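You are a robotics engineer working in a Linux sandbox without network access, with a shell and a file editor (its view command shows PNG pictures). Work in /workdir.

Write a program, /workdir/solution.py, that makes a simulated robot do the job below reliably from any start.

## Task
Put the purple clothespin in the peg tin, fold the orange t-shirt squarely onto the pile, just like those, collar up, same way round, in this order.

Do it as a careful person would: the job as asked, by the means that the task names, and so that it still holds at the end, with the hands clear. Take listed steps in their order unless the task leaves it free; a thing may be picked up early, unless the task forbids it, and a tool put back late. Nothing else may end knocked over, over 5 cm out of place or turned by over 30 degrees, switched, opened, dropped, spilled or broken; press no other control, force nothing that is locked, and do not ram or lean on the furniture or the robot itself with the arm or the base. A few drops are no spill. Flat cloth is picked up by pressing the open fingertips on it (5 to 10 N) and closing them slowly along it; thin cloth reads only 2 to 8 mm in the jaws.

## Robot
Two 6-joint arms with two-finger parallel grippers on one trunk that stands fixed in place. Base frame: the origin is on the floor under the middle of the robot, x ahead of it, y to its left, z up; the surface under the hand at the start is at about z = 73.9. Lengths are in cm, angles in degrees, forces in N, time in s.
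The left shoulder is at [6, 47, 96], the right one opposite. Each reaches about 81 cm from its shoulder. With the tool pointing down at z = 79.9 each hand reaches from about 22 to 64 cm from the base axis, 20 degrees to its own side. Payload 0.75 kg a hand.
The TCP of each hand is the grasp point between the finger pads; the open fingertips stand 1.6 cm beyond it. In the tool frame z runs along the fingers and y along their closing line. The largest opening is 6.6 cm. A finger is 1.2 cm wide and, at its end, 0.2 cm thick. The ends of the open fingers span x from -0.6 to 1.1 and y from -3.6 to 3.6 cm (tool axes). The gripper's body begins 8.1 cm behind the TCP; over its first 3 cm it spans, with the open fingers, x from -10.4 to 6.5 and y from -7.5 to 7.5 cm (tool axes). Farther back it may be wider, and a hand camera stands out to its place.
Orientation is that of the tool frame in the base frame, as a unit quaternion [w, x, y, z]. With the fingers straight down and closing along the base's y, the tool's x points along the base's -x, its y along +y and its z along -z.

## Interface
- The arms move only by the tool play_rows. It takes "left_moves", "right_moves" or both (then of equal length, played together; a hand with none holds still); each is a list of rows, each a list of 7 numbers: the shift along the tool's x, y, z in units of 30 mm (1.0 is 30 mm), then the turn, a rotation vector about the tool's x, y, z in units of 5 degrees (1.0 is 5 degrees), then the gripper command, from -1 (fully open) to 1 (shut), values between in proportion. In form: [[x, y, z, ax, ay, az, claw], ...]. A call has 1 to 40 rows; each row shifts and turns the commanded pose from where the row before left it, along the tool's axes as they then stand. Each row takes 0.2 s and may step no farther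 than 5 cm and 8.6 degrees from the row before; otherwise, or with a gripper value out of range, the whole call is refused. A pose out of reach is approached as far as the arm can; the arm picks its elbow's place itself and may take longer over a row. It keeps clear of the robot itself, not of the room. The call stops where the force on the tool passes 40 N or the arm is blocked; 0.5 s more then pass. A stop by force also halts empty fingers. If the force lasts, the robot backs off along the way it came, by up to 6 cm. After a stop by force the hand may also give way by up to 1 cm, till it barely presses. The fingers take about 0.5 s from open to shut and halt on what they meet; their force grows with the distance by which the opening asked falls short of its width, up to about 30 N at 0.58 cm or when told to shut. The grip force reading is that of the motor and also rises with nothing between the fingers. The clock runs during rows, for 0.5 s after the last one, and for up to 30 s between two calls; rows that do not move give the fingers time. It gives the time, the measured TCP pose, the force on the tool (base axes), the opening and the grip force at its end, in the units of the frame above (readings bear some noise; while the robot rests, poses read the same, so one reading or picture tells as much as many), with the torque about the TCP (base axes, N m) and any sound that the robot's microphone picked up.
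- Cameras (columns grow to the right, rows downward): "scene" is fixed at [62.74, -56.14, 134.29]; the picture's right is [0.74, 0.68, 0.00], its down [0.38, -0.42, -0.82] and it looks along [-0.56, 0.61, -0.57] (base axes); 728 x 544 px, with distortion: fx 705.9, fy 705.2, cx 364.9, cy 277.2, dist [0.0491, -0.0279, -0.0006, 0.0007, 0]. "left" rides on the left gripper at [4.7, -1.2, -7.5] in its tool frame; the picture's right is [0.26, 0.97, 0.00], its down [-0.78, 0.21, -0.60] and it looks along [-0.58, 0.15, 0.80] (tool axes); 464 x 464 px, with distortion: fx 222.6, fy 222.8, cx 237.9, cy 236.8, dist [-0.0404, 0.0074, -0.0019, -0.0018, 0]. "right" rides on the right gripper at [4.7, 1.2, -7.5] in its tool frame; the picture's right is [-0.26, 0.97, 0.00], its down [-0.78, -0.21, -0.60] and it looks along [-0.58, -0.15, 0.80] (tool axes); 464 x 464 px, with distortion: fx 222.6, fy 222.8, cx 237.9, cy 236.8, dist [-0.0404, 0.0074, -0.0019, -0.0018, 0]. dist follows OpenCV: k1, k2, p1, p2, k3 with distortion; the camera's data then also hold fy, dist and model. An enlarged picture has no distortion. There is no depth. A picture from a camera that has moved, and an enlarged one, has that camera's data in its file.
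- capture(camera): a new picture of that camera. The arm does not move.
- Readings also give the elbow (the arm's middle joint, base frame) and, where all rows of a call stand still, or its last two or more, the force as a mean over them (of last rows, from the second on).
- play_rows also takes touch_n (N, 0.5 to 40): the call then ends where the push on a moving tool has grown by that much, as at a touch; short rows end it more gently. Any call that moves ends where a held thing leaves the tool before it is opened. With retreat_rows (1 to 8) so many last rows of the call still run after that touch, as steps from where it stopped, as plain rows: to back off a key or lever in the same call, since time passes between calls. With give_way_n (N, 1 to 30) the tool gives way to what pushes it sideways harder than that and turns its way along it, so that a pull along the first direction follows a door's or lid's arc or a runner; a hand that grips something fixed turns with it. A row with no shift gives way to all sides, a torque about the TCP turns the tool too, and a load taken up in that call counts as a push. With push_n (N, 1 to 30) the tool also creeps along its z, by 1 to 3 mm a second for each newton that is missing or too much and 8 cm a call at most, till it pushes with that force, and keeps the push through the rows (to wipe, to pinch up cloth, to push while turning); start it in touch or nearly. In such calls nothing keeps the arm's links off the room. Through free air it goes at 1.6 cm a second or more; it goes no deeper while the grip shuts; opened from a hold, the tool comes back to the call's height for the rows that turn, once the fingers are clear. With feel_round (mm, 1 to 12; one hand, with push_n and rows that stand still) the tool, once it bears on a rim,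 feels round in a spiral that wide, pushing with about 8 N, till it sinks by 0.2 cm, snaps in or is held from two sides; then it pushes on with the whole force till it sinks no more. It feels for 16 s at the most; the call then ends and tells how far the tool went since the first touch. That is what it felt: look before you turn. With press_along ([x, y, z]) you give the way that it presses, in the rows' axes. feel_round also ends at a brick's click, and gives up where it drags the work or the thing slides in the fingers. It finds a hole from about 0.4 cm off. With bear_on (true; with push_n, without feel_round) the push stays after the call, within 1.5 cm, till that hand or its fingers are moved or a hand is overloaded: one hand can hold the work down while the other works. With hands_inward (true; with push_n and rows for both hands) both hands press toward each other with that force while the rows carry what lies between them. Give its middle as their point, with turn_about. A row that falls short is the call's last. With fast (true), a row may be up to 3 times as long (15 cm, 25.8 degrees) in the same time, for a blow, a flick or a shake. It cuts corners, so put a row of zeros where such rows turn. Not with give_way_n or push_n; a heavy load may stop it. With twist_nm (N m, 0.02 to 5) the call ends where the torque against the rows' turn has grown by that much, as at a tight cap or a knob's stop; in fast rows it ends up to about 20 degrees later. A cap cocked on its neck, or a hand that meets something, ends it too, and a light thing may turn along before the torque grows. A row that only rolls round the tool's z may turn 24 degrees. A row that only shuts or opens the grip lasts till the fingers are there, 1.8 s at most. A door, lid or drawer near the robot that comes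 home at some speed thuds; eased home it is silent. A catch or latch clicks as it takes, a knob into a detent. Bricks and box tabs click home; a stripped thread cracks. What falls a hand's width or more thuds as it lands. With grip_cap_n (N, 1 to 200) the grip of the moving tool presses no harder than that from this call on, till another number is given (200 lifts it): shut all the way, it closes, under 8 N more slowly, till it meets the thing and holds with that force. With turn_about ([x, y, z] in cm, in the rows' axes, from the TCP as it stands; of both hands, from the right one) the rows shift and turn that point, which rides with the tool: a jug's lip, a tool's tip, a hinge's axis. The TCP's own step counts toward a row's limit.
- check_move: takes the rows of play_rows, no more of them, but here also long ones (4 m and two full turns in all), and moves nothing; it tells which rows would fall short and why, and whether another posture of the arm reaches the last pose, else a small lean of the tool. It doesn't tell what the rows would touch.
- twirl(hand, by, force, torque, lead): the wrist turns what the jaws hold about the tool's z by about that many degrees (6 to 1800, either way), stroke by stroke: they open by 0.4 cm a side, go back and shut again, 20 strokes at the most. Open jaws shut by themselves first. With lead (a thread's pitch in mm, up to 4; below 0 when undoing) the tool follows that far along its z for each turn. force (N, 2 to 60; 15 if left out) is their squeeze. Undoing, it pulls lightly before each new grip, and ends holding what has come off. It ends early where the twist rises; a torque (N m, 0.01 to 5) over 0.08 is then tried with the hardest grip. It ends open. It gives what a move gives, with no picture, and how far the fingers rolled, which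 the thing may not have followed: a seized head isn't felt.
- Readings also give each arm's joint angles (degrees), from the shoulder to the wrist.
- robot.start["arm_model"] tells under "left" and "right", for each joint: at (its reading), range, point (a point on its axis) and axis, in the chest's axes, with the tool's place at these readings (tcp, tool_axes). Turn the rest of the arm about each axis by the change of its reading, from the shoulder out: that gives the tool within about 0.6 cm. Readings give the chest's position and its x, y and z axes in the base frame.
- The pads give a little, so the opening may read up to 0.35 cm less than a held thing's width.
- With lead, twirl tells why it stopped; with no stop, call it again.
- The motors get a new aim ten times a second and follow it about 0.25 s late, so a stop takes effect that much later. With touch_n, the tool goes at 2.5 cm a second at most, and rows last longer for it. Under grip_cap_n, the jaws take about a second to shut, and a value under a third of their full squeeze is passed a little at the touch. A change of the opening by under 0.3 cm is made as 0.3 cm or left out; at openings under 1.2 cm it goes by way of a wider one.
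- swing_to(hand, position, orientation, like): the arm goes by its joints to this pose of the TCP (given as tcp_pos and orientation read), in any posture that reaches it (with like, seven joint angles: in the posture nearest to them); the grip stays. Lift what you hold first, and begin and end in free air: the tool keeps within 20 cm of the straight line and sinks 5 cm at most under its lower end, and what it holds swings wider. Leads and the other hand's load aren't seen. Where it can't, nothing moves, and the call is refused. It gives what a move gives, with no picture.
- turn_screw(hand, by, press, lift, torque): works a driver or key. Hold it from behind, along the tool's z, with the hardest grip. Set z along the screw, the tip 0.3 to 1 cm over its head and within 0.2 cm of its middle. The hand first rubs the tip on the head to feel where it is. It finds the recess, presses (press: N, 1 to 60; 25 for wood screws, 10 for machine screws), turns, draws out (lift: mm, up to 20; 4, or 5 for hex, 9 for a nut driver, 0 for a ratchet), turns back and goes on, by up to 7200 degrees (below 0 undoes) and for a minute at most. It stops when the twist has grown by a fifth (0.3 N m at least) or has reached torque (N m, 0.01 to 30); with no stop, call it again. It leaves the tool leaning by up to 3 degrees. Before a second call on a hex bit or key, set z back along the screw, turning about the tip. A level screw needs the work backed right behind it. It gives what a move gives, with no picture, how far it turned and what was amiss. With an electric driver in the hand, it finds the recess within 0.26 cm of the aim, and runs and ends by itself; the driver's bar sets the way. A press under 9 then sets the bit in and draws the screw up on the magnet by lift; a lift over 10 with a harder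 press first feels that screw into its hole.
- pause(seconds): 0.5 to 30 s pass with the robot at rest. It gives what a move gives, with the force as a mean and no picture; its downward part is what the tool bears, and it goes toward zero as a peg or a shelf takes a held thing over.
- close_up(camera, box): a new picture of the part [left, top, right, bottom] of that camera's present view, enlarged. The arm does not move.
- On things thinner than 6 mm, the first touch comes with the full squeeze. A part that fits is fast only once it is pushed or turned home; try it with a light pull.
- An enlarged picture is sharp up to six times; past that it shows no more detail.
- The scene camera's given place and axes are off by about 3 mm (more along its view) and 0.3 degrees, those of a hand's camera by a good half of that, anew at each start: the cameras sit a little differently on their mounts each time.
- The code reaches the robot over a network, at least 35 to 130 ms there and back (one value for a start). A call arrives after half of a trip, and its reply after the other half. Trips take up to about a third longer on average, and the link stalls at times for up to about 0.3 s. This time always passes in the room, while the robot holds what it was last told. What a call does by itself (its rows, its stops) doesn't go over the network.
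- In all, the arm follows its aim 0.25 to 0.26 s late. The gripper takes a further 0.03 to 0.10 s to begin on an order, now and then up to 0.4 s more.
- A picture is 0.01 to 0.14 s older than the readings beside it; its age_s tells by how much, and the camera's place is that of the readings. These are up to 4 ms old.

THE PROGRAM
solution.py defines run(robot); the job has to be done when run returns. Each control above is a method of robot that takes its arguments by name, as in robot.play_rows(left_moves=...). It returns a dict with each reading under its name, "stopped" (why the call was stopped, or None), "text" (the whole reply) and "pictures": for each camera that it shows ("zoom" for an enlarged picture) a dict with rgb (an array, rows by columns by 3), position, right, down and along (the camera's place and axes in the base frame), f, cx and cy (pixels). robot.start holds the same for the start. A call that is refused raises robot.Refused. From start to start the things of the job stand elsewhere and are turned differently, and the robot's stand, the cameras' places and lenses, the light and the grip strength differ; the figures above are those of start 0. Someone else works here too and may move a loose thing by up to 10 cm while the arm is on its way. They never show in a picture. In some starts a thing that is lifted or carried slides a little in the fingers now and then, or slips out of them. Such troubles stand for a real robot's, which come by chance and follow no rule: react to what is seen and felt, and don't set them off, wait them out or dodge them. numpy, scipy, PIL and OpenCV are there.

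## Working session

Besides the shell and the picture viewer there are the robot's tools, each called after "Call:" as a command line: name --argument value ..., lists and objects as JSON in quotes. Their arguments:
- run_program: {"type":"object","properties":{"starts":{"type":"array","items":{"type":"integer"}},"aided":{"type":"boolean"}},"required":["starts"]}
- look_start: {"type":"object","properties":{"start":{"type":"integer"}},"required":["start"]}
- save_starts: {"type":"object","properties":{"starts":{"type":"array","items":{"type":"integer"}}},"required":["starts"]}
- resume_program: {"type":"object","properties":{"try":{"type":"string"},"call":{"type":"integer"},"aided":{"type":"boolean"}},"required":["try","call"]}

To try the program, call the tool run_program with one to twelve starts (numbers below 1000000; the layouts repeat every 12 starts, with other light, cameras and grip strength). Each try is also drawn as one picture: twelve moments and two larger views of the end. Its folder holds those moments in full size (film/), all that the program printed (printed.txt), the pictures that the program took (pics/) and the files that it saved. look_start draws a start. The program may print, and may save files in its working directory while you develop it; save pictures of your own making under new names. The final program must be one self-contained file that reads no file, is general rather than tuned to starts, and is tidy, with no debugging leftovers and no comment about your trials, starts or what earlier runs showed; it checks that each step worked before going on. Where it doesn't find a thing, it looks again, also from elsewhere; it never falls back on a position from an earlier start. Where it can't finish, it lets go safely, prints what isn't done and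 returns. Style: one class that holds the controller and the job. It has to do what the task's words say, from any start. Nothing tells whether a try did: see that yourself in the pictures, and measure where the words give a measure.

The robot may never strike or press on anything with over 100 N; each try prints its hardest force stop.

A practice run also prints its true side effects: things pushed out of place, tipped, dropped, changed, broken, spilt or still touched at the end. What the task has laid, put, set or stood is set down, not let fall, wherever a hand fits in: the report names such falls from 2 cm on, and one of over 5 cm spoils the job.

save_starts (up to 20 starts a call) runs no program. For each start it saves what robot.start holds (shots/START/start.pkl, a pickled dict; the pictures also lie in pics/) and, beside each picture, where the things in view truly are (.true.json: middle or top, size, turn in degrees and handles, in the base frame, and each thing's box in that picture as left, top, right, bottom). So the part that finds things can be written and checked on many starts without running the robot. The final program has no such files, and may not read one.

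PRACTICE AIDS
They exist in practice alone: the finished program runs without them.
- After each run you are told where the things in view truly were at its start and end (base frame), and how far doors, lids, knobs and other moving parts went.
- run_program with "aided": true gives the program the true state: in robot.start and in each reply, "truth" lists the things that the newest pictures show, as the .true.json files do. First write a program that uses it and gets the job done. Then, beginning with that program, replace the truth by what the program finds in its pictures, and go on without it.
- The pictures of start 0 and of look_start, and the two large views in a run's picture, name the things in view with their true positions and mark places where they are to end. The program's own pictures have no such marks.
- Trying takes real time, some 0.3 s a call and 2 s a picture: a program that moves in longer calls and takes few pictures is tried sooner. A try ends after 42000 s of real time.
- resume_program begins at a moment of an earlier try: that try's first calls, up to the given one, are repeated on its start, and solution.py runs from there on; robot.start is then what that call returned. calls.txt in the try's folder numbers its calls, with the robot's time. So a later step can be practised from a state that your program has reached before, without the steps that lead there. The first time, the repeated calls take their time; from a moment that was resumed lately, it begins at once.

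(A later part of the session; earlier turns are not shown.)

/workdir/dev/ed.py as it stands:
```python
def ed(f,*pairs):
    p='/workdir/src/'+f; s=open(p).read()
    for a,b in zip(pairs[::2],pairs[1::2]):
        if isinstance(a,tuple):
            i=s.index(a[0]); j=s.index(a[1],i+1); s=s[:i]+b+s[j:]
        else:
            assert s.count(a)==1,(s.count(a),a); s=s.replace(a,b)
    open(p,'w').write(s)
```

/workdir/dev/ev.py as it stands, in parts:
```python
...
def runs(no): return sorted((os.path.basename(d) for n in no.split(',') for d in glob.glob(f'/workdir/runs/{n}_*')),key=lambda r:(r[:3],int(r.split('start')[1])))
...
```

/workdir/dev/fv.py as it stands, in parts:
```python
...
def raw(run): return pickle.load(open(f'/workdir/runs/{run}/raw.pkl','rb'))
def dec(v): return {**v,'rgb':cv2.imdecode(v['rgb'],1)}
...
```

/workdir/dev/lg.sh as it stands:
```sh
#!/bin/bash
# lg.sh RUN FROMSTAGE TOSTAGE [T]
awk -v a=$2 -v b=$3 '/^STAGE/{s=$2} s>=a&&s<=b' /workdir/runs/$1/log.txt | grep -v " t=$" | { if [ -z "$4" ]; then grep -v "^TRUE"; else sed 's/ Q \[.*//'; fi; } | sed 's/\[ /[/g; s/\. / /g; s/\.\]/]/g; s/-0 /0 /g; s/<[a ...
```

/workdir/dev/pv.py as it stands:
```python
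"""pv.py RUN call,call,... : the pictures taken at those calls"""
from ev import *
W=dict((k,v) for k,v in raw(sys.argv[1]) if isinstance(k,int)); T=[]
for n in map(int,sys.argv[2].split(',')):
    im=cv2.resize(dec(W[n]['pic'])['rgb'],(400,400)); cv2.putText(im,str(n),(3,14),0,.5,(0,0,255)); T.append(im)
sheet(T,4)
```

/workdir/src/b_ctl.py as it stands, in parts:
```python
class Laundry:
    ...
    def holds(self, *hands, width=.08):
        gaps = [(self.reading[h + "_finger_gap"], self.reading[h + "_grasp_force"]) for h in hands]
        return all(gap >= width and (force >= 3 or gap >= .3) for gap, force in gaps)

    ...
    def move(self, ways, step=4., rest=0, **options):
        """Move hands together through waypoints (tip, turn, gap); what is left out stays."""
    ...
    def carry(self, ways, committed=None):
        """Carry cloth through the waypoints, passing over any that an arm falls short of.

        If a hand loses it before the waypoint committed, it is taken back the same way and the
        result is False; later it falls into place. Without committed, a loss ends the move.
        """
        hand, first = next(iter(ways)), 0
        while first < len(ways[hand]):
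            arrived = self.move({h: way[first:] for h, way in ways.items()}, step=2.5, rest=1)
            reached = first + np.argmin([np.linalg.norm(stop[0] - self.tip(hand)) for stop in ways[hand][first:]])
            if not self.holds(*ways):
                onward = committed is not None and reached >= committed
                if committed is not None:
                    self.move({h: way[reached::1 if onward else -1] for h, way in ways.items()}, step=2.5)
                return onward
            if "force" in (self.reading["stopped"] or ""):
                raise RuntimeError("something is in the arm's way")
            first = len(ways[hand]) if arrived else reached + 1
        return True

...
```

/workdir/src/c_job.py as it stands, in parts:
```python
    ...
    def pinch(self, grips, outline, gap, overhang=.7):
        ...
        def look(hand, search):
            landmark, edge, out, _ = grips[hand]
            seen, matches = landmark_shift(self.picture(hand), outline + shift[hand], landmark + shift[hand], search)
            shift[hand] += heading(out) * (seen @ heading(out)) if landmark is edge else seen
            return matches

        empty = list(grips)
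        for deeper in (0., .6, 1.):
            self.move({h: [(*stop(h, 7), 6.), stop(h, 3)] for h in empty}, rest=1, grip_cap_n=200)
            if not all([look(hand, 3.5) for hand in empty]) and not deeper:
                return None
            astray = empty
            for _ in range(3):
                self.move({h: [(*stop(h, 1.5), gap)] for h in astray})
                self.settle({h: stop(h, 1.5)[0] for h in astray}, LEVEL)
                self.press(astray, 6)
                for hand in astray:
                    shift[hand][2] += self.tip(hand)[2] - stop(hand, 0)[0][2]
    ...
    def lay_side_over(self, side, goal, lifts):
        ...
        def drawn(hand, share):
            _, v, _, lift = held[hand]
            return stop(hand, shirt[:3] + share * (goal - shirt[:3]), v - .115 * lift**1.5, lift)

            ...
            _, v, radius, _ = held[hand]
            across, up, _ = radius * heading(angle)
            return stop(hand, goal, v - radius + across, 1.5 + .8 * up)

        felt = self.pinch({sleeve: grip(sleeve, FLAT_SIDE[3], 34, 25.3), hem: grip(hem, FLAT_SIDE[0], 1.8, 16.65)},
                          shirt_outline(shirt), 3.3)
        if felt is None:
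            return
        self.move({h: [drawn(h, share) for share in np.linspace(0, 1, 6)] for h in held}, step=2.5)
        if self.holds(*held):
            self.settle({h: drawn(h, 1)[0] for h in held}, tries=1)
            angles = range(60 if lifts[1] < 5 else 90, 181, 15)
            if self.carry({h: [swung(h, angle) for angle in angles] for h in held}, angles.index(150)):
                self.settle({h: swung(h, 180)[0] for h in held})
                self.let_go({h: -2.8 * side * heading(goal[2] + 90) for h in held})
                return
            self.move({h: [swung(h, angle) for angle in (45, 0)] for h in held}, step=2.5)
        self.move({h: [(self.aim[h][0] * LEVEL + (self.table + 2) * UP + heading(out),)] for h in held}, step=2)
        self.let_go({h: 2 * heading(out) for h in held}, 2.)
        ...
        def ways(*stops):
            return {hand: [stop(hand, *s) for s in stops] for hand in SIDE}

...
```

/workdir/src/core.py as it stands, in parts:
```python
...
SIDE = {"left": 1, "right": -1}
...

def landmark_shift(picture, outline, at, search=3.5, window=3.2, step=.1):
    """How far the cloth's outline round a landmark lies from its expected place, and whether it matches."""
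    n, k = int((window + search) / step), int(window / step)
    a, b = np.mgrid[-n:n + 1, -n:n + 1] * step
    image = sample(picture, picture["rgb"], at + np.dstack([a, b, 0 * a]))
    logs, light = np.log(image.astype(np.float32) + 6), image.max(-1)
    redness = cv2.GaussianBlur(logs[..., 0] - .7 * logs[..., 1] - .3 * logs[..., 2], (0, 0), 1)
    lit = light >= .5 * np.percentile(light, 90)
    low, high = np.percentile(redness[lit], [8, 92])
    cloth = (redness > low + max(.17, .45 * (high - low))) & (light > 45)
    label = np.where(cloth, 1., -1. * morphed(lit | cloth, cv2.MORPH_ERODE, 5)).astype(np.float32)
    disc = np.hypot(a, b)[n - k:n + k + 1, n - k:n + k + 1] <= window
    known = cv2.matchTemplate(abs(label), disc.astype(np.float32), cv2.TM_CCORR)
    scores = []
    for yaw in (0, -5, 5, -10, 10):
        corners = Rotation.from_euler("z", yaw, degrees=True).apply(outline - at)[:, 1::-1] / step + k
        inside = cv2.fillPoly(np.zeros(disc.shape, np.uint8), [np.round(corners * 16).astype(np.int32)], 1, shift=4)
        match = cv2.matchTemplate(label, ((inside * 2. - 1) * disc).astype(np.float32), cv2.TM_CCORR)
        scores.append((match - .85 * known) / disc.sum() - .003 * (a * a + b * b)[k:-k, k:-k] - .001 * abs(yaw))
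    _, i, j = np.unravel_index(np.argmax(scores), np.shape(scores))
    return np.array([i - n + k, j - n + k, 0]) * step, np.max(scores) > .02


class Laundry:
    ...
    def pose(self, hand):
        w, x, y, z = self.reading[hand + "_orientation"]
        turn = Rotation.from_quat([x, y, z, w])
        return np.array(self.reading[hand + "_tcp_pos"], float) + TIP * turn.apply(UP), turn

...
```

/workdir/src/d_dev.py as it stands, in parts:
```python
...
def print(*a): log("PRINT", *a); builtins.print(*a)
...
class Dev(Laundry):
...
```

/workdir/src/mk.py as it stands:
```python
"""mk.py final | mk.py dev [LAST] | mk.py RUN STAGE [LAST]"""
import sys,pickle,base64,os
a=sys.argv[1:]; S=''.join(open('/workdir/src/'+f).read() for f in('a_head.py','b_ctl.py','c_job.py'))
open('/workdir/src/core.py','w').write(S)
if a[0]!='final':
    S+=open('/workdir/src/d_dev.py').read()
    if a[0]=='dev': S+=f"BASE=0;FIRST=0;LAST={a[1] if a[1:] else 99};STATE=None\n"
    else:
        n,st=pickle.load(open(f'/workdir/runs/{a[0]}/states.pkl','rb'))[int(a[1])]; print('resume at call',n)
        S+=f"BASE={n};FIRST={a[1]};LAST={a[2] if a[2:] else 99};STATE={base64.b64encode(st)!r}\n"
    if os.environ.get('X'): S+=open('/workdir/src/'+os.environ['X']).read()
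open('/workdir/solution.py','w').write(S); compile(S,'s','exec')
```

```bash
cd /workdir/dev; python3 pv.py 051_start360000 85,86,87,89; ./lg.sh 051_start940015 2 2 | grep -v -E "look_down|press"
```

```text
STAGE 2 fold_second_side call 120 table 74.64 squint [1.3 0 4.8] [-4.1 -1.2 1.9] w=875
121 pinch t=133.8 | l [55.9 15.9 79.1] d=[-0.3 -0.6 1.2] l=18 F=[-1 1 1] g=6.0/0 | r [25 6 78.7] d=[0.4 0.2 0.8] l=7 F=[0 0 0] g=6.0/0
LM [-0.2 0.2]
LM [0.1 -0.7]
124 pinch t=134.8 | l [55.8 16 76.8] d=[-0.2 -0.7 0.4] l=18 F=[0 -1 1] g=3.29/0 | r [24.7 5.2 75.8] d=[0 0 -0.6] l=8 F=[0 2 -1] g=3.29/0
125 settle t=135.6 | l [55.9 16.7 76.4] d=[-0.2 -0.7 -0.2] l=18 F=[1 0 1] g=3.29/0
LM [-0.2 0.1]
LM [0 -0.1]
130 pinch t=140.7 | l [56.4 16.8 74.7] d=[-0.1 -0.5 0.4] l=19 F=[-3 2 7] g=0.16/33 | r [24.9 5.6 74.7] d=[0.5 0.4 0.4] l=7 F=[0 2 7] g=0.18/33
131 pinch t=142.0 | l [55.6 17 75.1] d=[-0.8 0.2 -2 ] l=16 F=[0 1 -2] g=0.16/33 | r [24.7 5.3 76.1] d=[-0.2 -0.3 -1 ] l=8 F=[-3 -3 -1] g=0.18/33
132 lay_side_over t=144.2 stopped in row 8 (right hand): the force on the tool passed its limit at 43 N (the readings are from after the stop); the commanded pose is now the measured one | l [54.3 17.3 83.2] d=[0.2 -6.3 0.3] l=14 
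133 carry t=149.1 | l [54.7 -2.6 76.4] d=[0.6 -0.1 0.3] l=34 F=[-1 2 1] g=0.16/33 | r [22.7 5.6 77.2] d=[0 0.4 1.1] l=12 F=[0 2 1] g=0.16/33
134 settle t=149.9 | l [54.3 -2.3 75.2] d=[0.7 0.1 -0.7] l=34 F=[3 -4 2] g=0.16/34 | r [22.7 5 76.1] d=[-0.1 0.2 0.1] l=12 F=[1 1 0] g=0.16/33
135 settle t=150.6 | l [54.1 -2.3 75.3] d=[0.7 0.3 -1.3] l=33 F=[5 -4 0] g=0.16/33
136 let_go t=153.0 | l [53.6 -5.2 78 ] d=[0.2 0.6 -1.9] l=36 F=[0 0 -2] g=1.27/0 | r [22.5 1.4 78.5] d=[-0.3 -0.3 -1.5] l=13 F=[2 4 -1] g=1.27/0
137 rise t=154.0 | l [53.6 -5.4 83 ] d=[0.2 0.4 -0.6] l=36 F=[0 0 -1] g=1.27/0 | r [22.3 1.1 82.7] d=[-0.4 -0.5 -1 ] l=13 F=[-1 1 -1] g=1.27/0
138 survey t=156.6 | l [37.2 18.2 101 ] d=[0.2 -0.8 1.4] l=0 F=[1 -1 0] g=6.58/0 | r [37.1 -19 99.5] d=[0.1 0 -0.2] l=1 F=[1 1 0] g=6.6/0
FIT shirt [20.7 -5.8 8.5 -1 7.4 10.1 1 10.7 10.5] cov 1.00 out 0.00 guess [20.5 1.5 0 ]
```

View /workdir/pics/a.png

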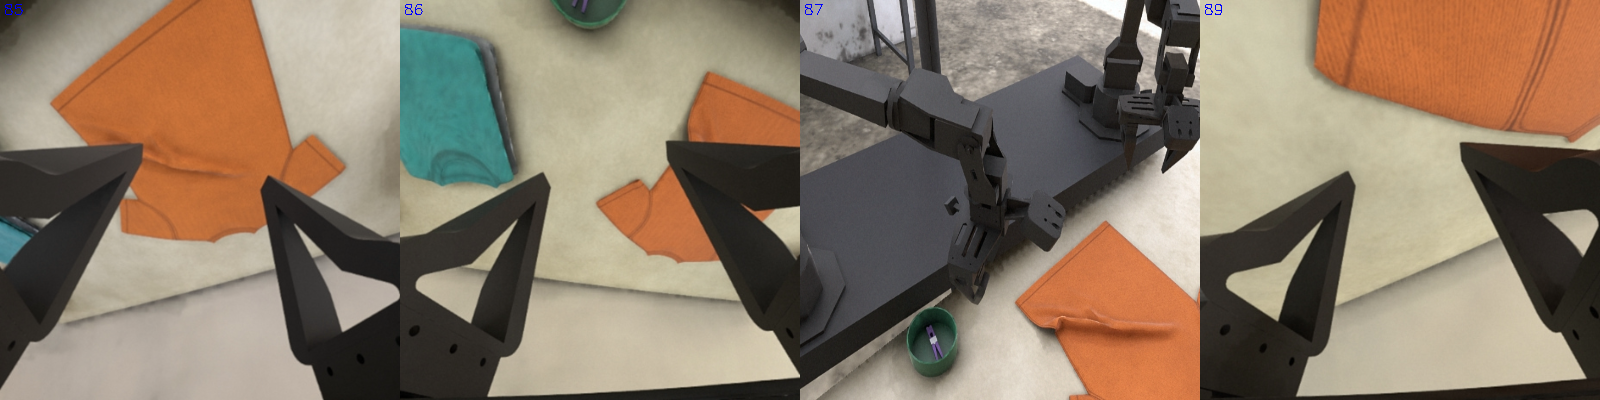

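```bash
cd /workdir/dev; grep -E "^132 " ../runs/051_start940015/log.txt; grep -n "def upright" -A2 ../src/old_c_job_tug.txt; python3 - <<'E'
from ev import *
W=dict((k,v) for k,v in raw('051_start940015') if isinstance(k,int))
print(W[132]['text'][:1500])
E
./lg.sh 051_start940015 1 1 | grep FIT | tail -1; grep -E "^132" ../runs/051_start940015/calls.txt | cut -c1-1500; cat ps.py; python3 ps.py 051
```

```text
132 lay_side_over<fold_side t=144.2 stopped in row 8 (right hand): the force on the tool passed its limit at 43 N (the readings are from after the stop); the commanded pose is now the measured one | l [54.3 17.3 83.2] d=[ 0.2 -6.3 0.3] l=14 F=[-4 2 0] g=0.16/33 | r [25.1 6.4 77.1] d=[ 2.4 -8.7 -1. ] l=5 F=[2 8 1] g=0.16/33
119:        def upright(hand, tip, yaw):
120-            return tool(yaw, 15 if hand == sleeve else min(9 - base_lean(tip), 0), yaw)
121-
time_s: 144.2
left_tcp_pos: [53.89, 17.3, 84.76]
left_orientation: [0.12, -0.011, 0.993, -0.004]
left_force: [-3.6, 2.5, 0.2]
left_torque: [0.04, -0.06, 0.0]
left_finger_gap: 0.16
left_grasp_force: 32.8
left_joint angles: [34.5, 41.2, 0.0, 69.3, -8.9, 58.3, 39.8]
left_elbow: [26.0, 33.3, 114.7]
right_tcp_pos: [25.24, 6.47, 78.73]
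right_orientation: [-0.039, -0.014, 0.999, -0.026]
right_force: [1.6, 7.5, 1.0]
right_torque: [0.01, 0.0, -0.02]
right_finger_gap: 0.16
right_grasp_force: 33.4
right_joint angles: [69.1, 60.9, 0.0, 42.1, 3.1, 81.4, 66.8]
right_elbow: [16.4, -19.8, 105.41]
left joints allow a turn about the tool's z of: [210.0, -130.0]
right joints allow a turn about the tool's z of: [100.0, -240.0]
chest position: [0.01, -0.01, 95.99]
chest axes: [[1.0, 0.0, 0.0], [0.0, 1.0, -0.0001], [0.0, 0.0001, 1.0]]
stops so far: 1, the hardest at 43 N
stopped in row 8 (right hand): the force on the tool passed its limit at 43 N (the readings are from after the stop); the commanded pose is now the measured one
FIT shirt [23.8 -10 3.7 -1 5.6 10.2] cov 1.00 out 0.00 guess [25 -9 0]
132 144.2 s play_rows
from ev import *
for r in runs(sys.argv[1]):
    L=open(f'/workdir/runs/{r}/log.txt').read().split('\n'); o=r[9:]; prev=''
    for l in L:
        if l.startswith('STAGE'): o+=' |'+l.split()[1]
        elif l.startswith('PRINT'): o+=' '+l[:80]
        elif l[:1].isdigit() and 'g=' in l:
            name=l.split()[1].split('<')[0]; g=[(float(a),int(b)) for a,b in re.findall(r'g=([\d.]+)/(-?\d+)',l)]
            if name in('pinch','scoop','pick_peg') and min(g)[0]<1.5 and prev!=name+'c': o+=' '+','.join(f'{a:.2f}'[1 if a<1 else 0:]+(f'/{b}' if b<20 else '') for a,b in g); name+='c'
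            if name=='slide' and prev=='press': o+=' S'
            if 'stopped' in l: o+=f' STOP{l.split()[0]}({name} '+l.split('stopped')[1][:52]+')'
            if '!!' in l: o+=f' !!{l.split()[0]}{name}'
            prev=name
    print(o)
1206 |0 1.20/13 1.20/13 |1 .22,.22 |2 .17,.31 |3 .31,.28 |4 .36 |5 1.04 |6
2405 |0 1.26/13 1.26/12 |1 .22,.20 |2 .17,.20 |3 .22,.00 !!155press !!156press !!157press .48/8 !!159pinchc |4 .42/7 |5 .87/9 |6
2411 |0 1.19/14 1.22/13 |1 .20,.23 |2 .23,.26 |3 .23,.30 |4 .36 |5 .99 |6
15608 |0 1.23/12 1.27/12 |1 .00/17,.22 .24 |2 .22,.29 |3 .27,.32 |4 .50 |5 .85 |6
39610 |0 1.23/16 1.26/13 |1 .17,.21 .24 |2 .21,.17 |3 .28,.28/6 |4 .38 |5 .94 |6
48002 |0 1.21/13 1.22/12 |1 .00,.18 .23 |2 .22,.32 |3 .29,.36 |4 .36 |5 .83 |6
61204 |0 1.23/12 1.26/11 |1 .15,.18 STOP99(pinch  in row 4 (left hand): the held thing left the tool;) .27 |2 .21,.24 |3 .18,.27 |4 .33 |5 .84 |6
270009 |0 1.19/13 1.22/13 |1 .20,.20 |2 .15,.20 |3 .27,.25 |4 .35 |5 .91 |6
360000 |0 1.22/14 1.18/16 |1 PRINT Stopped because a side of the t-shirt does not lie folded in. Not done: fo
371005 |0 1.22/14 1.18/14 |1 .22,.22 |2 .22,.15 |3 .33,.22 |4 .33 |5 .89 |6
593007 |0 1.26/11 1.26/11 |1 .24,.18 |2 .21,.21 |3 .30,.24 |4 .33 |5 .81 |6
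940015 |0 1.22/12 1.24/12 |1 .18,.21 STOP101(pinch  in row 4 (left hand): the held thing left the tool;) .32 |2 .16,.18 STOP132(lay_side_over  in row 8 (right hand): the force on the tool passed) |3 .18,.32 PRINT Stopped because the t-shirt does not lie folded in half. Not done: folding
```

```bash
cd /workdir/dev; ls ../runs/047_start940015; for r in 047_start940015 047_start371005; do ./lg.sh $r 1 2 | grep -E "lay_side_over|carry|PRINT|FIT shirt|stopped" | cut -c1-250; done; echo; for r in ../runs/051_*; do ./lg.sh $(basename $r) 2 2 | grep -E "^[0-9]+ lay_side_over" | sed 's/.*| r/r/' | cut -c1-200; done
```

```text
calls.txt
film
film.png
log.txt
pics
printed.txt
raw.pkl
solution.py
states.pkl
FIT shirt [19.5 0.6 -0.7] cov 0.86 out 0.00 guess [18.6 0.3 0 ]
FIT shirt [19.6 0.6 -0.7] cov 0.86 out 0.00 guess [19.9 0.5 0 ]
FIT shirt [24.3 9.5 -0.5] cov 0.99 out 0.00 guess [24 10 -0.7]
102 lay_side_over t=108.5 | l [26.8 -22.5 78.3] d=[0.6 0.1 0.5] l=43 F=[0 0 0] g=0.18/33 | r [57.4 -30.7 82.9] d=[-0.2 0.3 0.1] l=14 F=[4 1 0] g=0.23/34
104 carry t=114.0 | l [26.2 -12.6 75.9] d=[0 -0.4 0.2] l=11 F=[0 0 1] g=0.18/33 | r [58 -5 77.8] d=[0.4 0 1.7] l=25 F=[0 0 1] g=0.23/33
FIT shirt [24 -7.8 -0.2 -1 7.4 9.4] cov 1.00 out 0.00 guess [24 -9 0]
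125 lay_side_over t=141.1 | l [53.9 23.1 83.3] d=[-0.2 -0.4 0.4] l=14 F=[3 -2 0] g=0.21/33 | r [23.4 14.9 79.2] d=[0.7 -0.2 0.9] l=17 F=[1 1 0] g=0.37/11
127 carry t=146.5 | l [54.5 -2.5 77.3] d=[0.4 0 1.3] l=34 F=[-1 1 1] g=0.21/33 | r [22.9 4.7 75.8] d=[0.2 0 -0.4] l=7 F=[1 4 -1] g=0.35/11
FIT shirt [19 1.5 0.7 -1 8.2 8.7 1 8 8.8] cov 1.00 out 0.00 guess [20.5 1.5 0 ]
FIT shirt [23.5 -8.8 -3.7] cov 0.96 out 0.00 guess [21.7 -7.7 0 ]
FIT shirt [23.5 -8.9 -3.8] cov 0.96 out 0.00 guess [23.2 -9.1 0 ]
FIT shirt [23.8 10.1 -4.5] cov 1.00 out 0.00 guess [24 10 -3.8]
104 lay_side_over t=111.2 | l [26.5 -22.9 77.2] d=[0.3 -0.2 0.2] l=44 F=[0 -1 0] g=0.22/23 | r [57.2 -30.9 81.5] d=[-0.4 0.1 -0.3] l=14 F=[4 1 0] g=0.22/23
106 carry t=116.5 | l [25.7 -12.6 74.4] d=[-0.5 -0.4 -0.4] l=11 F=[0 0 0] g=0.18/23 | r [57.8 -5.2 75.6] d=[0.2 -0.2 0.5] l=26 F=[2 1 1] g=0.18/23
FIT shirt [22.5 -10.9 5.2 -1 7.4 9.6] cov 1.00 out 0.00 guess [24 -9 0]
FIT shirt [20.8 -10.7 18.6 -1 7.9 17.7 1 10.6 15.5] cov 0.90 out 0.00 guess [20.5 1.5 0 ]
FIT shirt [22.6 -10.8 5.8 -1 7.5 9.4] cov 1.00 out 0.00 guess [22.5 -10.9 5.2]
FIT shirt [21 -10.9 20.8 -1 7.7 17.9 1 10.8 15.1] cov 0.89 out 0.00 guess [20.5 1.5 0 ]
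FIT shirt [22.6 -10.5 6.9 -1 7.6 9.3] cov 1.00 out 0.00 guess [22.6 -10.8 5.8]
FIT shirt [21.4 -11.1 22.8 -1 7.3 18 1 9.9 15.5] cov 0.88 out 0.02 guess [20.5 1.5 0 ]
FIT shirt [22.8 -10.3 8.6 -1 7.6 9.3] cov 1.00 out 0.00 guess [22.6 -10.5 6.9]
PRINT Stopped because a side of the t-shirt does not lie folded in Not done: folding in its second side; folding it in half; turning it the pile's way round; laying it on the pile; making it smooth and square there

r [23.3 14.8 80.1] d=[0.6 -0.3 1.3] l=20 F=[0 0 1] g=0.31/34
r [22.6 15.3 79.6] d=[-0.1 0.2 1.4] l=20 F=[0 0 1] g=0.28/22
r [23.4 15 77.2] d=[0.7 -0.1 -0.1] l=20 F=[0 1 -1] g=0.2/33
r [22.8 15.3 77.9] d=[0.1 0.2 0.7] l=20 F=[0 2 0] g=0.23/30
r [23.1 14.9 78.4] d=[0.4 -0.2 0.5] l=19 F=[1 0 1] g=0.2/33
r [23.7 14.8 78 ] d=[1 -0.3 1.1] l=19 F=[0 1 1] g=0.11/23
r [22.9 15 78.7] d=[0.2 -0.2 0.1] l=20 F=[1 1 1] g=0.14/33
r [23.4 14.7 79.9] d=[0.7 -0.4 1 ] l=19 F=[0 2 0] g=0.31/33
r [23.6 15.1 77.1] d=[0.9 -0.1 -0.4] l=20 F=[-2 -2 1] g=0.18/33
r [23.6 14.9 78.6] d=[0.9 -0.2 0.4] l=20 F=[0 1 1] g=0.21/33
132 lay_side_over t=144.2 stopped in row 8 (right hand): the force on the tool passed its limit at 43 N (the readings are from after the stop); the commanded pose is now the measured one | l [54.3 17.
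```

```bash
cd /workdir/dev; diff <(sed -n '/def lay_side_over/,/def see_packet/p' ../runs/047_start940015/solution.py) <(sed -n '/def lay_side_over/,/def see_packet/p' ../src/c_job.py); ./lg.sh 047_start371005 2 2 | head -30 | sed 's/| l [^|]*|/|/' | cut -c1-250; grep -E "^(12[0-9]|13[0-5]) " ../runs/047_start371005/log.txt | grep '!!' | sed 's/.*!!//' | head -5
```

```text
5c5
<         held = {sleeve: (33.6, 24.8, 14.4, lifts[0]), hem: (2.2, 14.4, 5.6, lifts[1])}
---
>         held = {sleeve: (33.6, 24.8, 14.4, lifts[0]), hem: (2.2, 14.4, 5.35, lifts[1])}
8c8
<             return tool(yaw, 15 if hand == sleeve else -.35 * base_lean(tip), yaw)
---
>             return tool(yaw, 15 if hand == sleeve else min(9 - base_lean(tip), 0), yaw)
69c69
<         goal = 24, -self.free * np.clip(room - 10, 6.5, 9)
---
>         goal = 25, -self.free * np.clip(room - 10, 6.5, 9)
75c75
<     def see_packet(self, guess, views, height=0.):
---
>     def see_packet(self, guess, views):
STAGE 2 fold_second_side call 114 table 73.47 squint [2.7 -2.6 0.7] [-2.8 1.2 -0.6] w=808
115 pinch t=127.4 | r [23 4.7 77.3] d=[0.1 -0.2 0.6] l=11 F=[0 0 1] g=5.96/0
LM [0.1 0.6]
LM [-0.7 0.2]
118 pinch t=128.8 | r [22.8 4.5 75.1] d=[0.6 -0.7 -0.1] l=12 F=[-2 -5 2] g=3.26/0
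119 settle t=129.6 | r [22 5.1 75 ] d=[0.4 -0.7 -0.2] l=12 F=[-1 -4 1] g=3.26/0
120 press t=131.1 | r [22.1 5.5 74.3] d=[0.5 -0.3 -0.9] l=11 F=[1 0 5] g=3.26/0
121 press t=132.3 | l [54.1 17.2 73.6] d=[-0.8 -0.8 0.4] l=18 F=[-8 4 9] g=3.33/1
LM [-0.3 0.1]
LM [-0.1 0.1]
124 pinch t=134.6 | r [22.2 5.5 74.2] d=[0.8 -0.3 0.3] l=11 F=[1 -3 7] g=0.0/18
125 pinch t=135.9 | r [22.2 4.6 74.6] d=[0 -0.9 -1.9] l=13 F=[2 5 -2] g=0.0/19
126 pinch t=137.3 | r [22 4 78.5] d=[-0.2 -0.3 1.2] l=11 F=[1 1 0] g=6.03/0
LM [-0.1 0.1]
128 pinch t=138.6 | r [22 4.1 76.1] d=[0 -0.4 0.3] l=11 F=[0 0 1] g=3.85/0
129 settle t=139.4 | r [22.1 4.2 75.8] d=[0 -0.6 0 ] l=11 F=[-2 -5 0] g=3.85/0
130 press t=141.0 | r [22.1 4.2 74.4] d=[0 -0.6 -1.5] l=12 F=[-1 -4 2] g=3.85/0
131 press t=141.9 | r [22.2 4.4 74.3] d=[0.1 -0.4 0.5] l=11 F=[0 -4 4] g=3.85/0 !! rightrm can: row 2 (row 2: the arm would meet the robot's body; short by 0.0 cm and
LM [0 0.5]
133 pinch t=142.7 | r [22 3.9 74.7] d=[0 -1.1 -1.1] l=13 F=[-1 -1 -2] g=3.85/0
134 settle t=143.5 | r [22.4 5.3 75.9] d=[0.3 -0.7 0.6] l=11 F=[-2 -6 2] g=3.85/0
135 settle t=144.3 | r [22 4.7 74.6] d=[0.2 -1.1 -1.1] l=13 F=[2 6 -2] g=3.85/0
136 press t=145.8 | r [22.1 5.1 74.4] d=[0.3 -0.6 -0.8] l=11 F=[0 1 1] g=3.85/0
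137 press t=147.0 | r [22.2 5.2 74.3] d=[0.4 -0.5 0.5] l=11 F=[-1 -5 5] g=3.85/0 !! rightrm can: row 3 (row 3: the arm would meet the robot's body; short by 0.0 cm and
LM [0 -0.5]
139 pinch t=147.8 | r [22.1 3.7 74.7] d=[0 -0.8 -1.1] l=12 F=[3 6 -2] g=3.85/0
140 settle t=148.6 | r [22.3 4.5 75.9] d=[0.2 -0.8 0.6] l=11 F=[-1 -5 0] g=3.85/0
141 press t=150.1 | r [22.3 4.4 74.5] d=[0.3 -0.8 -1.2] l=12 F=[-2 -5 0] g=3.85/0
142 press t=151.3 | r [22.3 4.6 74 ] d=[0.3 -0.7 0.2] l=11 F=[0 -4 2] g=3.85/0 !! rightrm can: row 3 (row 3: the arm would meet the robot's body; short by 0.0 cm and
143 press t=152.0 | r [22.3 4.6 74 ] d=[0.3 -0.7 0.6] l=11 F=[0 -5 3] g=3.85/0 !! rightrm can: row 1 (row 1: the arm would meet the robot's body; short by 0.0 cm and
 rightrm can: row 2 (row 2: the arm would meet the robot's body; short by 0.0 cm and
```

```bash
cd /workdir/dev; python3 - <<'E'
from ed import ed
ed('a_head.py',
"""        scores.append((match - .85 * known) / disc.sum() - .003 * (a * a + b * b)[k:-k, k:-k] - .001 * abs(yaw))
    _, i, j = np.unravel_index(np.argmax(scores), np.shape(scores))
    return np.array([i - n + k, j - n + k, 0]) * step, np.max(scores) > .02
""",
"""        scores.append((match - .85 * known) / disc.sum() - .001 * abs(yaw))
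    best, i, j = np.unravel_index(np.argmax(scores - .003 * (a * a + b * b)[k:-k, k:-k]), np.shape(scores))
    return np.array([i - n + k, j - n + k, 0]) * step, scores[best][i, j] > .03
""",
"def landmark_shift(picture, outline, at, search=3.5, window","def landmark_shift(picture, outline, at, search, window")
ed('c_job.py',"look(hand, 3.5)","look(hand, 6)")
E
cd ..; python3 src/mk.py dev; cd dev; cat > x31.py <<'E'
from ev import *
src=open('/workdir/src/core.py').read().replace("scores[best][i, j] > .03","scores[best][i, j]"); G={}; exec(src,G)
A=[]
for r in runs(sys.argv[1]):
    if not os.path.exists(f'/workdir/runs/{r}/raw.pkl'): continue
    n=0
    for k,v in raw(r):
        if isinstance(k,int): n=k
        if k=='lm' and (not v['args'] or v['args'][0]==3.5):
            old=v['res'][0] if isinstance(v['res'],tuple) else v['res']
            s,q=G['landmark_shift'](dec(v['p']),v['outline'],v['at'],6); A.append(q)
            if np.linalg.norm(s-old)>.35 or q<.06: print(r,n,old[:2],s[:2],round(q,3))
print(len(A),np.percentile(A,[0,1,5,25,50,100])*100)
E
python3 x31.py 043,045,047,051
```

```text
043_start1209 177 [ 0.4 -0.2] [0.5 1.1] 0.136
045_start2400 161 [0.8 0.3] [0.8 0.9] 0.138
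045_start2404 218 [-1.4  1.5] [-0.2 -1.9] 0.127
047_start39610 115 [2.3 3.5] [3.9 5.8] 0.069
047_start39610 116 [ 2.4 -3.5] [ 3.2 -5.3] 0.076
047_start39610 123 [2.  3.5] [3.2 5.5] 0.065
047_start39610 124 [ 2.3 -3.5] [ 3.1 -5.4] 0.074
047_start725009 161 [0.6 1.5] [0.6 1. ] 0.133
051_start48002 169 [1.  1.6] [1.  1.1] 0.125
051_start270009 167 [0.5 0.2] [0.5 0.6] 0.133
051_start360000 89 [-3.5 -2.1] [-4.9 -2.3] 0.118
051_start360000 97 [-3.5 -2.1] [-5.1 -2.2] 0.112
051_start360000 105 [-3.5 -1.8] [-5.1 -2.2] 0.117
379 [ 6.5  7.   8.2 11.1 12.1 14.8]
```

```bash
cd /workdir/dev; python3 sq.py 051
```

```text
   1206 fit -10.3,8.4 10.2,9.1 8.8,-8.6 -9.8,-8.2 | neck [10.6  0.3] top 4.0 Q -10.7,8.4 11.2,9.0 9.8,-7.8 -10.5,-8.0
   2405 fit -11.8,7.6 9.0,9.9 8.6,-9.2 -10.2,-9.2 | neck [10.3  0.5] top 3.5 Q -12.4,8.0 9.1,10.0 11.8,-4.9 -10.7,-9.2
   2411 fit -10.9,5.4 8.7,9.7 9.2,-7.8 -7.3,-11.6 | neck [10.7  2. ] top 4.0 Q -11.3,5.5 9.6,10.2 9.9,-5.8 -7.8,-11.5
   2411 fit -10.1,9.6 9.1,9.6 8.9,-7.4 -10.0,-7.5 | neck [10.9  1.8] top 3.6 Q -10.4,9.8 11.5,9.7 8.9,-6.5 -10.8,-7.3
   2411 fit -10.1,9.7 9.2,9.4 8.9,-7.5 -10.0,-7.6 | neck [10.9  1.5] top 3.4 Q -10.5,9.8 11.6,9.4 9.4,-6.4 -10.9,-7.4
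   2411 fit -10.2,9.5 9.3,9.3 9.0,-7.4 -10.3,-7.8 | neck [10.9  1.4] top 3.5 Q -10.6,9.6 11.6,9.3 9.3,-6.4 -11.0,-7.7
  15608 fit -11.3,9.1 9.6,10.2 8.7,-6.8 -9.4,-7.4 | neck [10.6  1.4] top 4.1 Q -11.3,8.3 9.5,10.4 10.0,-4.2 -9.4,-7.5
  15608 fit -11.1,9.3 9.2,9.5 10.0,-7.5 -9.6,-7.3 | neck [10.8  0.5] top 4.2 Q -10.9,8.6 10.2,9.0 10.4,-5.7 -9.4,-7.5
  15608 fit -11.3,9.1 9.5,9.3 9.4,-7.5 -11.0,-7.4 | neck [10.6  0.4] top 4.2 Q -11.3,8.4 9.9,9.0 10.0,-6.0 -10.6,-7.8
  39610 fit -11.2,7.2 9.4,7.8 8.9,-9.1 -8.2,-9.7 | neck [10.5 -0.8] top 4.0 Q -10.9,7.1 10.7,8.4 9.7,-9.0 -8.5,-9.5
  39610 fit -10.8,7.7 9.6,8.4 8.7,-9.3 -9.5,-8.7 | neck [10.6 -0.9] top 3.8 Q -10.9,8.1 11.1,8.3 10.0,-8.6 -9.5,-9.3
  48002 fit -10.9,7.8 9.0,9.0 8.0,-8.3 -9.3,-8.1 | neck [ 9.7 -0.3] top 4.4 Q -11.5,8.0 9.7,9.0 8.6,-7.0 -9.8,-8.1
  61204 fit -7.1,12.2 11.3,8.0 7.8,-10.7 -10.6,-5.3 | neck [11.5 -2.2] top 3.6 Q -7.2,11.9 13.4,6.8 8.2,-11.3 -10.0,-5.1
  61204 fit -8.4,9.5 10.6,8.2 8.9,-10.1 -10.0,-8.1 | neck [11.8 -1.8] top 3.6 Q -9.1,9.3 12.6,7.3 9.6,-11.2 -10.3,-7.7
  61204 fit -11.0,9.0 9.6,10.0 9.3,-9.5 -10.1,-8.3 | neck [10.6  0.4] top 3.2 Q -11.4,9.3 10.3,9.6 10.1,-9.4 -10.4,-8.1
 270009 fit -10.4,10.1 9.9,8.2 7.8,-10.9 -10.6,-8.5 | neck [10.7 -1.2] top 3.9 Q -10.9,10.4 10.9,8.1 9.3,-10.7 -10.5,-9.1
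 270009 fit -10.5,10.0 9.8,10.0 8.6,-9.7 -10.1,-8.9 | neck [11.2  0.8] top 4.2 Q -11.0,10.4 10.6,10.5 9.5,-10.0 -10.4,-8.9
 371005 fit -11.3,8.1 9.8,8.8 7.9,-9.9 -8.8,-9.0 | neck [10.4 -1.5] top 4.1 Q -11.5,7.8 9.2,9.1 9.6,-9.8 -8.9,-9.4
 593007 fit -8.9,10.1 10.8,9.0 8.7,-9.6 -9.8,-7.2 | neck [11.3 -1.1] top 3.6 Q -9.6,10.2 11.6,9.3 10.6,-9.2 -10.3,-6.9
 593007 fit -10.8,9.5 10.3,10.0 8.9,-9.2 -10.1,-7.4 | neck [11.   0.1] top 3.6 Q -11.3,10.1 10.4,10.3 10.4,-8.5 -10.7,-7.3
 593007 fit -10.7,9.4 10.3,10.0 8.9,-9.5 -10.2,-7.8 | neck [11.   0.1] top 3.0 Q -11.3,9.8 10.4,10.3 10.4,-8.6 -10.9,-7.7
```

View /workdir/pics/a.png

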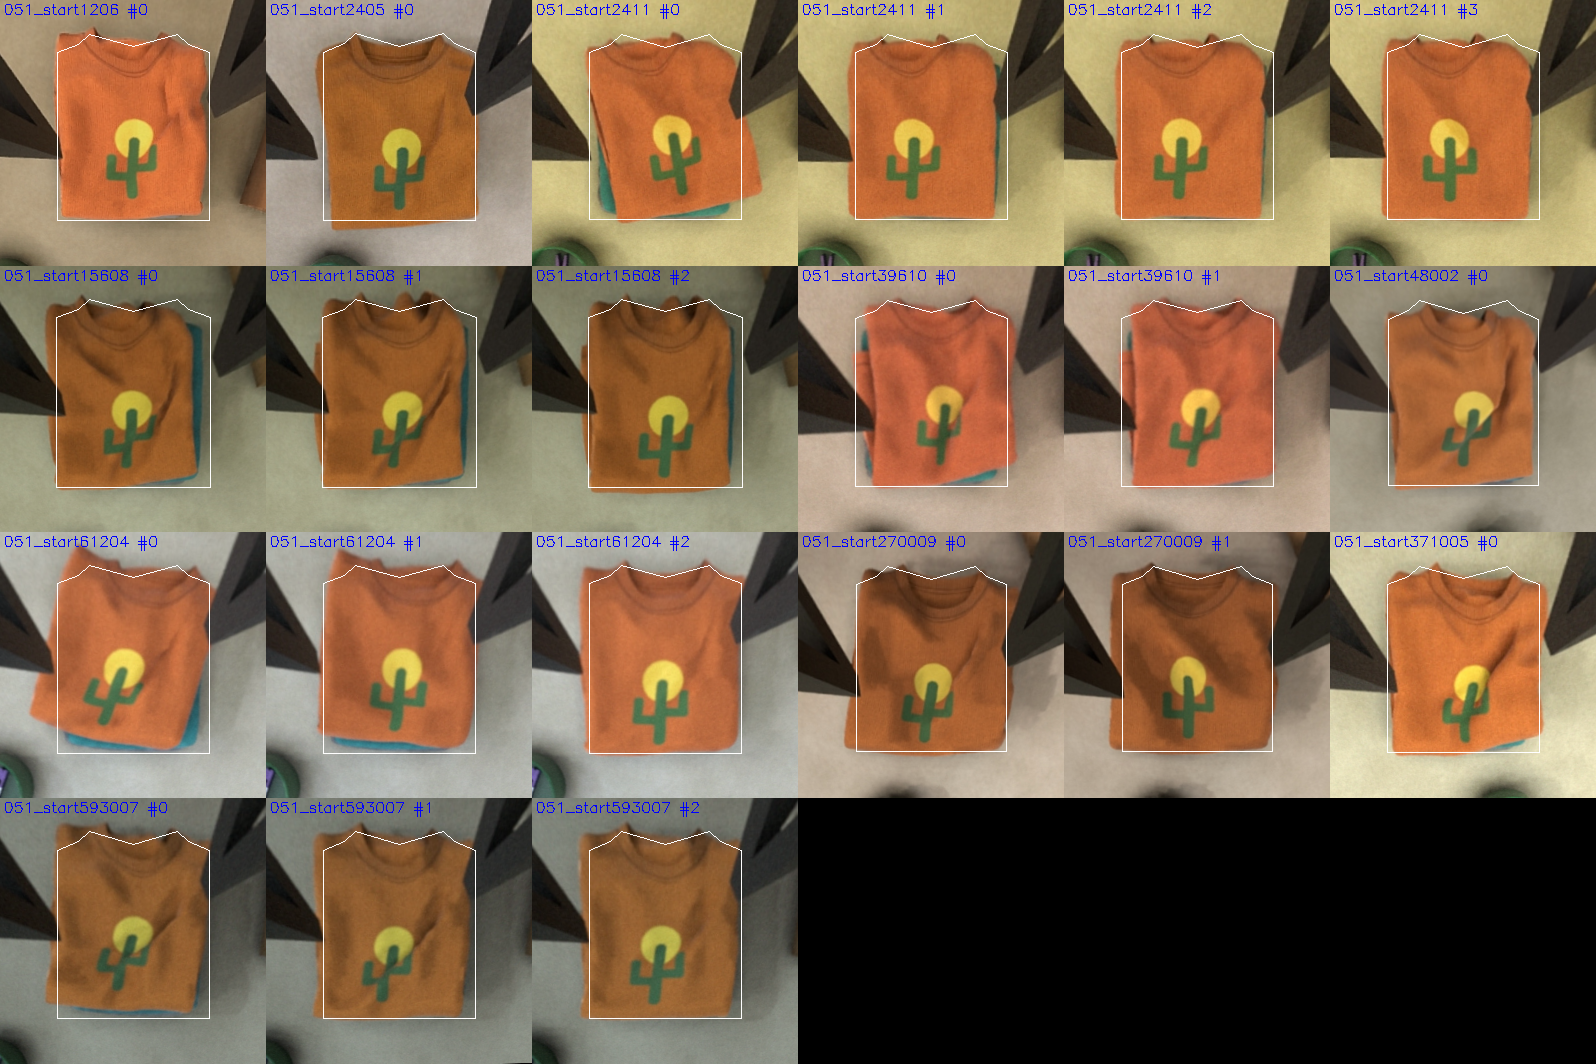

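```bash
cd /workdir/dev; python3 - <<'E'
from ed import ed
ed('a_head.py',
"""    return np.array([i - n + k, j - n + k, 0]) * step, scores[best][i, j] > .03
""",
"""    shown = cloth[i:i + 2 * k + 1, j:j + 2 * k + 1][disc].mean()
    return np.array([i - n + k, j - n + k, 0]) * step, scores[best][i, j] > .03 and shown > .04
""")
ed('b_ctl.py',
"""        hand, first = next(iter(ways)), 0
""","""        hand, first, step = next(iter(ways)), 0, 2.5
""",
"for h, way in ways.items()}, step=2.5, rest=1)","for h, way in ways.items()}, step=step, rest=1)",
"""            if "force" in (self.reading["stopped"] or ""):
                raise RuntimeError("something is in the arm's way")
            first = len(ways[hand]) if arrived else reached + 1
""",
"""            if "force" not in (self.reading["stopped"] or ""):
                first = len(ways[hand]) if arrived else reached + 1
            elif step > 1:
                first, step = reached, .8
            else:
                raise RuntimeError("something is in the arm's way")
""")
ed('c_job.py',
"""        self.move({h: [drawn(h, share) for share in np.linspace(0, 1, 6)] for h in held}, step=2.5)
        if self.holds(*held):
""",
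"""        if self.carry({h: [drawn(h, share) for share in np.linspace(0, 1, 6)] for h in held}):
""")
E
cd ..; python3 src/mk.py 051_start940015 2 2; cd dev; sed -i 's/replace("scores\[best\]\[i, j\] > .03","scores\[best\]\[i, j\]")/replace("scores[best][i, j] > .03 and shown > .04","shown")/; s/q<.06/q<.12/' x31.py; python3 x31.py 043,045,047,051
```

```text
resume at call 120
043_start1209 177 [ 0.4 -0.2] [0.5 1.1] 0.469
045_start2400 161 [0.8 0.3] [0.8 0.9] 0.5
045_start2404 218 [-1.4  1.5] [-0.2 -1.9] 0.449
047_start39610 115 [2.3 3.5] [3.9 5.8] 0.0
047_start39610 116 [ 2.4 -3.5] [ 3.2 -5.3] 0.0
047_start39610 123 [2.  3.5] [3.2 5.5] 0.0
047_start39610 124 [ 2.3 -3.5] [ 3.1 -5.4] 0.0
047_start725009 161 [0.6 1.5] [0.6 1. ] 0.47
051_start48002 169 [1.  1.6] [1.  1.1] 0.5
051_start270009 167 [0.5 0.2] [0.5 0.6] 0.5
051_start360000 89 [-3.5 -2.1] [-4.9 -2.3] 0.244
051_start360000 97 [-3.5 -2.1] [-5.1 -2.2] 0.231
051_start360000 105 [-3.5 -1.8] [-5.1 -2.2] 0.238
379 [ 0.  17.4 24.6 25.6 26.4 54.1]
```

Call:
resume_program --try "051_start940015" --call 120 --aided true

```text
start 940015: the program ran to its end; ended at 167 s after 30 calls; force stops 0; side effects: none; picture: runs/052_start940015/film.png
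truly, at the start (base frame, cm): purple clothespin middle [34.4, 32.3, 74.7], turned 114.0 degrees; peg tin top [26.0, -37.4, 74.7], turned 167.0 degrees; orange t-shirt middle [43.0, 0.4, 74.5], its own corners (two of the hem, then the upper outer ends) [[19.7, -16.0, 74.4], [20.1, 17.3, 74.5], [54.8, 25.5, 74.5], [54.2, -25.0, 74.5]], the middle of its top edge [63.3, 0.2, 74.4], 100% lying open; clothespin jaw middle [35.1, 32.8, 74.7], turned to -0.0 degrees (shut 0.0, open 14.0); peg tin middle [26.0, -37.4, 76.3], turned -103.0 degrees; folded child t-shirt middle [48.7, -42.5, 77.4], turned -93.0 degrees; folded child t-shirt middle [48.5, -42.4, 75.2], turned -95.0 degrees
truly, at the end (base frame, cm): purple clothespin middle [25.8, -37.0, 75.1], turned -177.0 degrees; peg tin top [26.0, -37.4, 74.7], turned 167.0 degrees; orange t-shirt middle [43.0, 1.7, 74.9], its own corners (two of the hem, then the upper outer ends) [[20.8, 2.2, 75.7], [20.9, 2.7, 76.9], [54.9, -4.0, 75.9], [55.1, 7.8, 75.6]], the middle of its top edge [62.7, 1.4, 74.4], 50% lying open; clothespin jaw middle [25.7, -36.2, 75.1], turned to -0.0 degrees (shut 0.0, open 14.0); peg tin middle [26.0, -37.4, 76.3], turned -103.0 degrees; folded child t-shirt middle [48.7, -42.5, 77.4], turned -93.0 degrees; folded child t-shirt middle [48.5, -42.4, 75.2], turned -95.0 degrees
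truly, parts that move: clothespin jaw turns from 0 (shut) to 14 (open) degrees: -0 at the start, -0 to -0 on the way, -0 at the end
```

```bash
cd /workdir/dev; ./lg.sh 052_start940015 2 2 | grep -v -E "press|rise|survey" | sed 's/| l [^|]*|/|/' | cut -c1-220; sed -n 1,400p ../runs/051_start940015/calls.txt | sed -n '130,134p'; ls ../runs/051_start940015/film
```

```text
STAGE 2 fold_second_side call 120 table 74.64 squint [1.3 0 4.8] [-4.1 -1.2 1.9] w=0
121 pinch t=133.5 | r [24.9 5.9 78.6] d=[0.3 0.1 0.7] l=7 F=[-1 -2 1] g=6.0/0
LM [-0.2 0.2]
LM [0.1 -0.7]
124 pinch t=135.0 | r [24.8 5.3 76.1] d=[0.1 0.1 -0.2] l=8 F=[1 2 1] g=3.29/0
125 settle t=135.8 | l [56 16.6 76.7] d=[-0.2 -0.7 0.1] l=18 F=[0 -1 0] g=3.29/0
LM [-0.2 0 ]
LM [-0.1 -0.1]
130 pinch t=140.9 | r [24.9 5.6 74.7] d=[0.5 0.4 0.5] l=7 F=[0 2 7] g=0.0/26
131 pinch t=142.2 | r [24.8 5.2 76 ] d=[-0.1 -0.4 -1.1] l=8 F=[-1 -3 0] g=0.0/26
132 pinch t=143.6 | r [24.8 4.5 78.5] d=[0.1 0.4 0.6] l=7 F=[0 0 1] g=5.98/0
LM [0.3 0.8]
134 pinch t=145.0 | r [25.1 4.8 76.2] d=[0.1 -0.1 -0.2] l=8 F=[-2 -4 1] g=3.8/0
LM [0 0]
138 pinch t=149.6 | r [25.2 5.2 74.7] d=[0.3 0.2 0.4] l=7 F=[-2 -4 6] g=0.28/27
139 pinch t=150.9 | r [25.2 4.7 75.7] d=[-0.1 -0.5 -1.4] l=9 F=[1 2 -2] g=0.28/27
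140 carry t=153.5 | r [23.5 14.9 79.3] d=[0.8 -0.2 1 ] l=19 F=[1 0 1] g=0.28/28
141 settle t=154.6 | r [22.7 15.3 78.2] d=[0.7 0 0.1] l=19 F=[0 1 1] g=0.28/28
142 carry t=159.2 | r [22.8 5 75.5] d=[0.1 -0.2 -0.6] l=11 F=[2 5 1] g=0.28/27
143 settle t=160.2 | r [22.7 4.9 75.6] d=[0.2 -0.5 -1.1] l=12 F=[0 0 1] g=0.28/27
144 settle t=161.0 | r [22.8 5 76.1] d=[0.2 -0.7 -0.6] l=12 F=[0 -2 0] g=0.28/28
145 let_go t=163.5 | r [22.6 2.2 80 ] d=[0.1 -0.2 -0.6] l=12 F=[0 4 -2] g=1.29/0
FIT shirt [18.6 1.1 1.1 -1 6.7 9.6 1 8.4 8.9] cov 1.00 out 0.00 guess [20.5 1.5 0 ]
130 140.7 s play_rows
131 142.0 s play_rows
132 144.2 s play_rows
133 149.1 s play_rows
134 149.9 s play_rows
00_0s.png
01_6s.png
02_26s.png
03_48s.png
04_64s.png
05_78s.png
06_91s.png
07_103s.png
08_124s.png
09_149s.png
10_177s.png
11_187s.png
```

```bash
cd /workdir; cat > src/x_t.py <<'E'
BASE=131
def pinch(s, *a):
    s.reading = s.robot.r.start
    s.aim = {h: s.pose(h) for h in SIDE}; s.gap = dict.fromkeys(SIDE, 0.)
    return dict.fromkeys(SIDE, -.15)
Dev.pinch = pinch
E
X=x_t.py python3 src/mk.py 051_start940015 2 2
```

```text
resume at call 120
```

Call:
resume_program --try "051_start940015" --call 131 --aided true

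```text
start 940015: the program ran to its end; ended at 158 s after 11 calls; force stops 0; side effects: none; picture: runs/053_start940015/film.png
truly, at the start (base frame, cm): purple clothespin middle [34.4, 32.3, 74.7], turned 114.0 degrees; peg tin top [26.0, -37.4, 74.7], turned 167.0 degrees; orange t-shirt middle [43.0, 0.4, 74.5], its own corners (two of the hem, then the upper outer ends) [[19.7, -16.0, 74.4], [20.1, 17.3, 74.5], [54.8, 25.5, 74.5], [54.2, -25.0, 74.5]], the middle of its top edge [63.3, 0.2, 74.4], 100% lying open; clothespin jaw middle [35.1, 32.8, 74.7], turned to -0.0 degrees (shut 0.0, open 14.0); peg tin middle [26.0, -37.4, 76.3], turned -103.0 degrees; folded child t-shirt middle [48.7, -42.5, 77.4], turned -93.0 degrees; folded child t-shirt middle [48.5, -42.4, 75.2], turned -95.0 degrees
truly, at the end (base frame, cm): purple clothespin middle [25.8, -37.0, 75.1], turned -177.0 degrees; peg tin top [26.0, -37.4, 74.7], turned 167.0 degrees; orange t-shirt middle [43.8, 0.2, 74.9], its own corners (two of the hem, then the upper outer ends) [[22.3, -2.3, 75.9], [22.2, 2.1, 77.3], [54.8, -4.3, 76.2], [55.6, 4.6, 75.3]], the middle of its top edge [63.6, 2.3, 74.4], 53% lying open; clothespin jaw middle [25.7, -36.2, 75.1], turned to -0.0 degrees (shut 0.0, open 14.0); peg tin middle [26.0, -37.4, 76.3], turned -103.0 degrees; folded child t-shirt middle [48.7, -42.5, 77.4], turned -93.0 degrees; folded child t-shirt middle [48.5, -42.4, 75.2], turned -95.0 degrees
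truly, parts that move: clothespin jaw turns from 0 (shut) to 14 (open) degrees: -0 at the start, -0 to -0 on the way, -0 at the end
```

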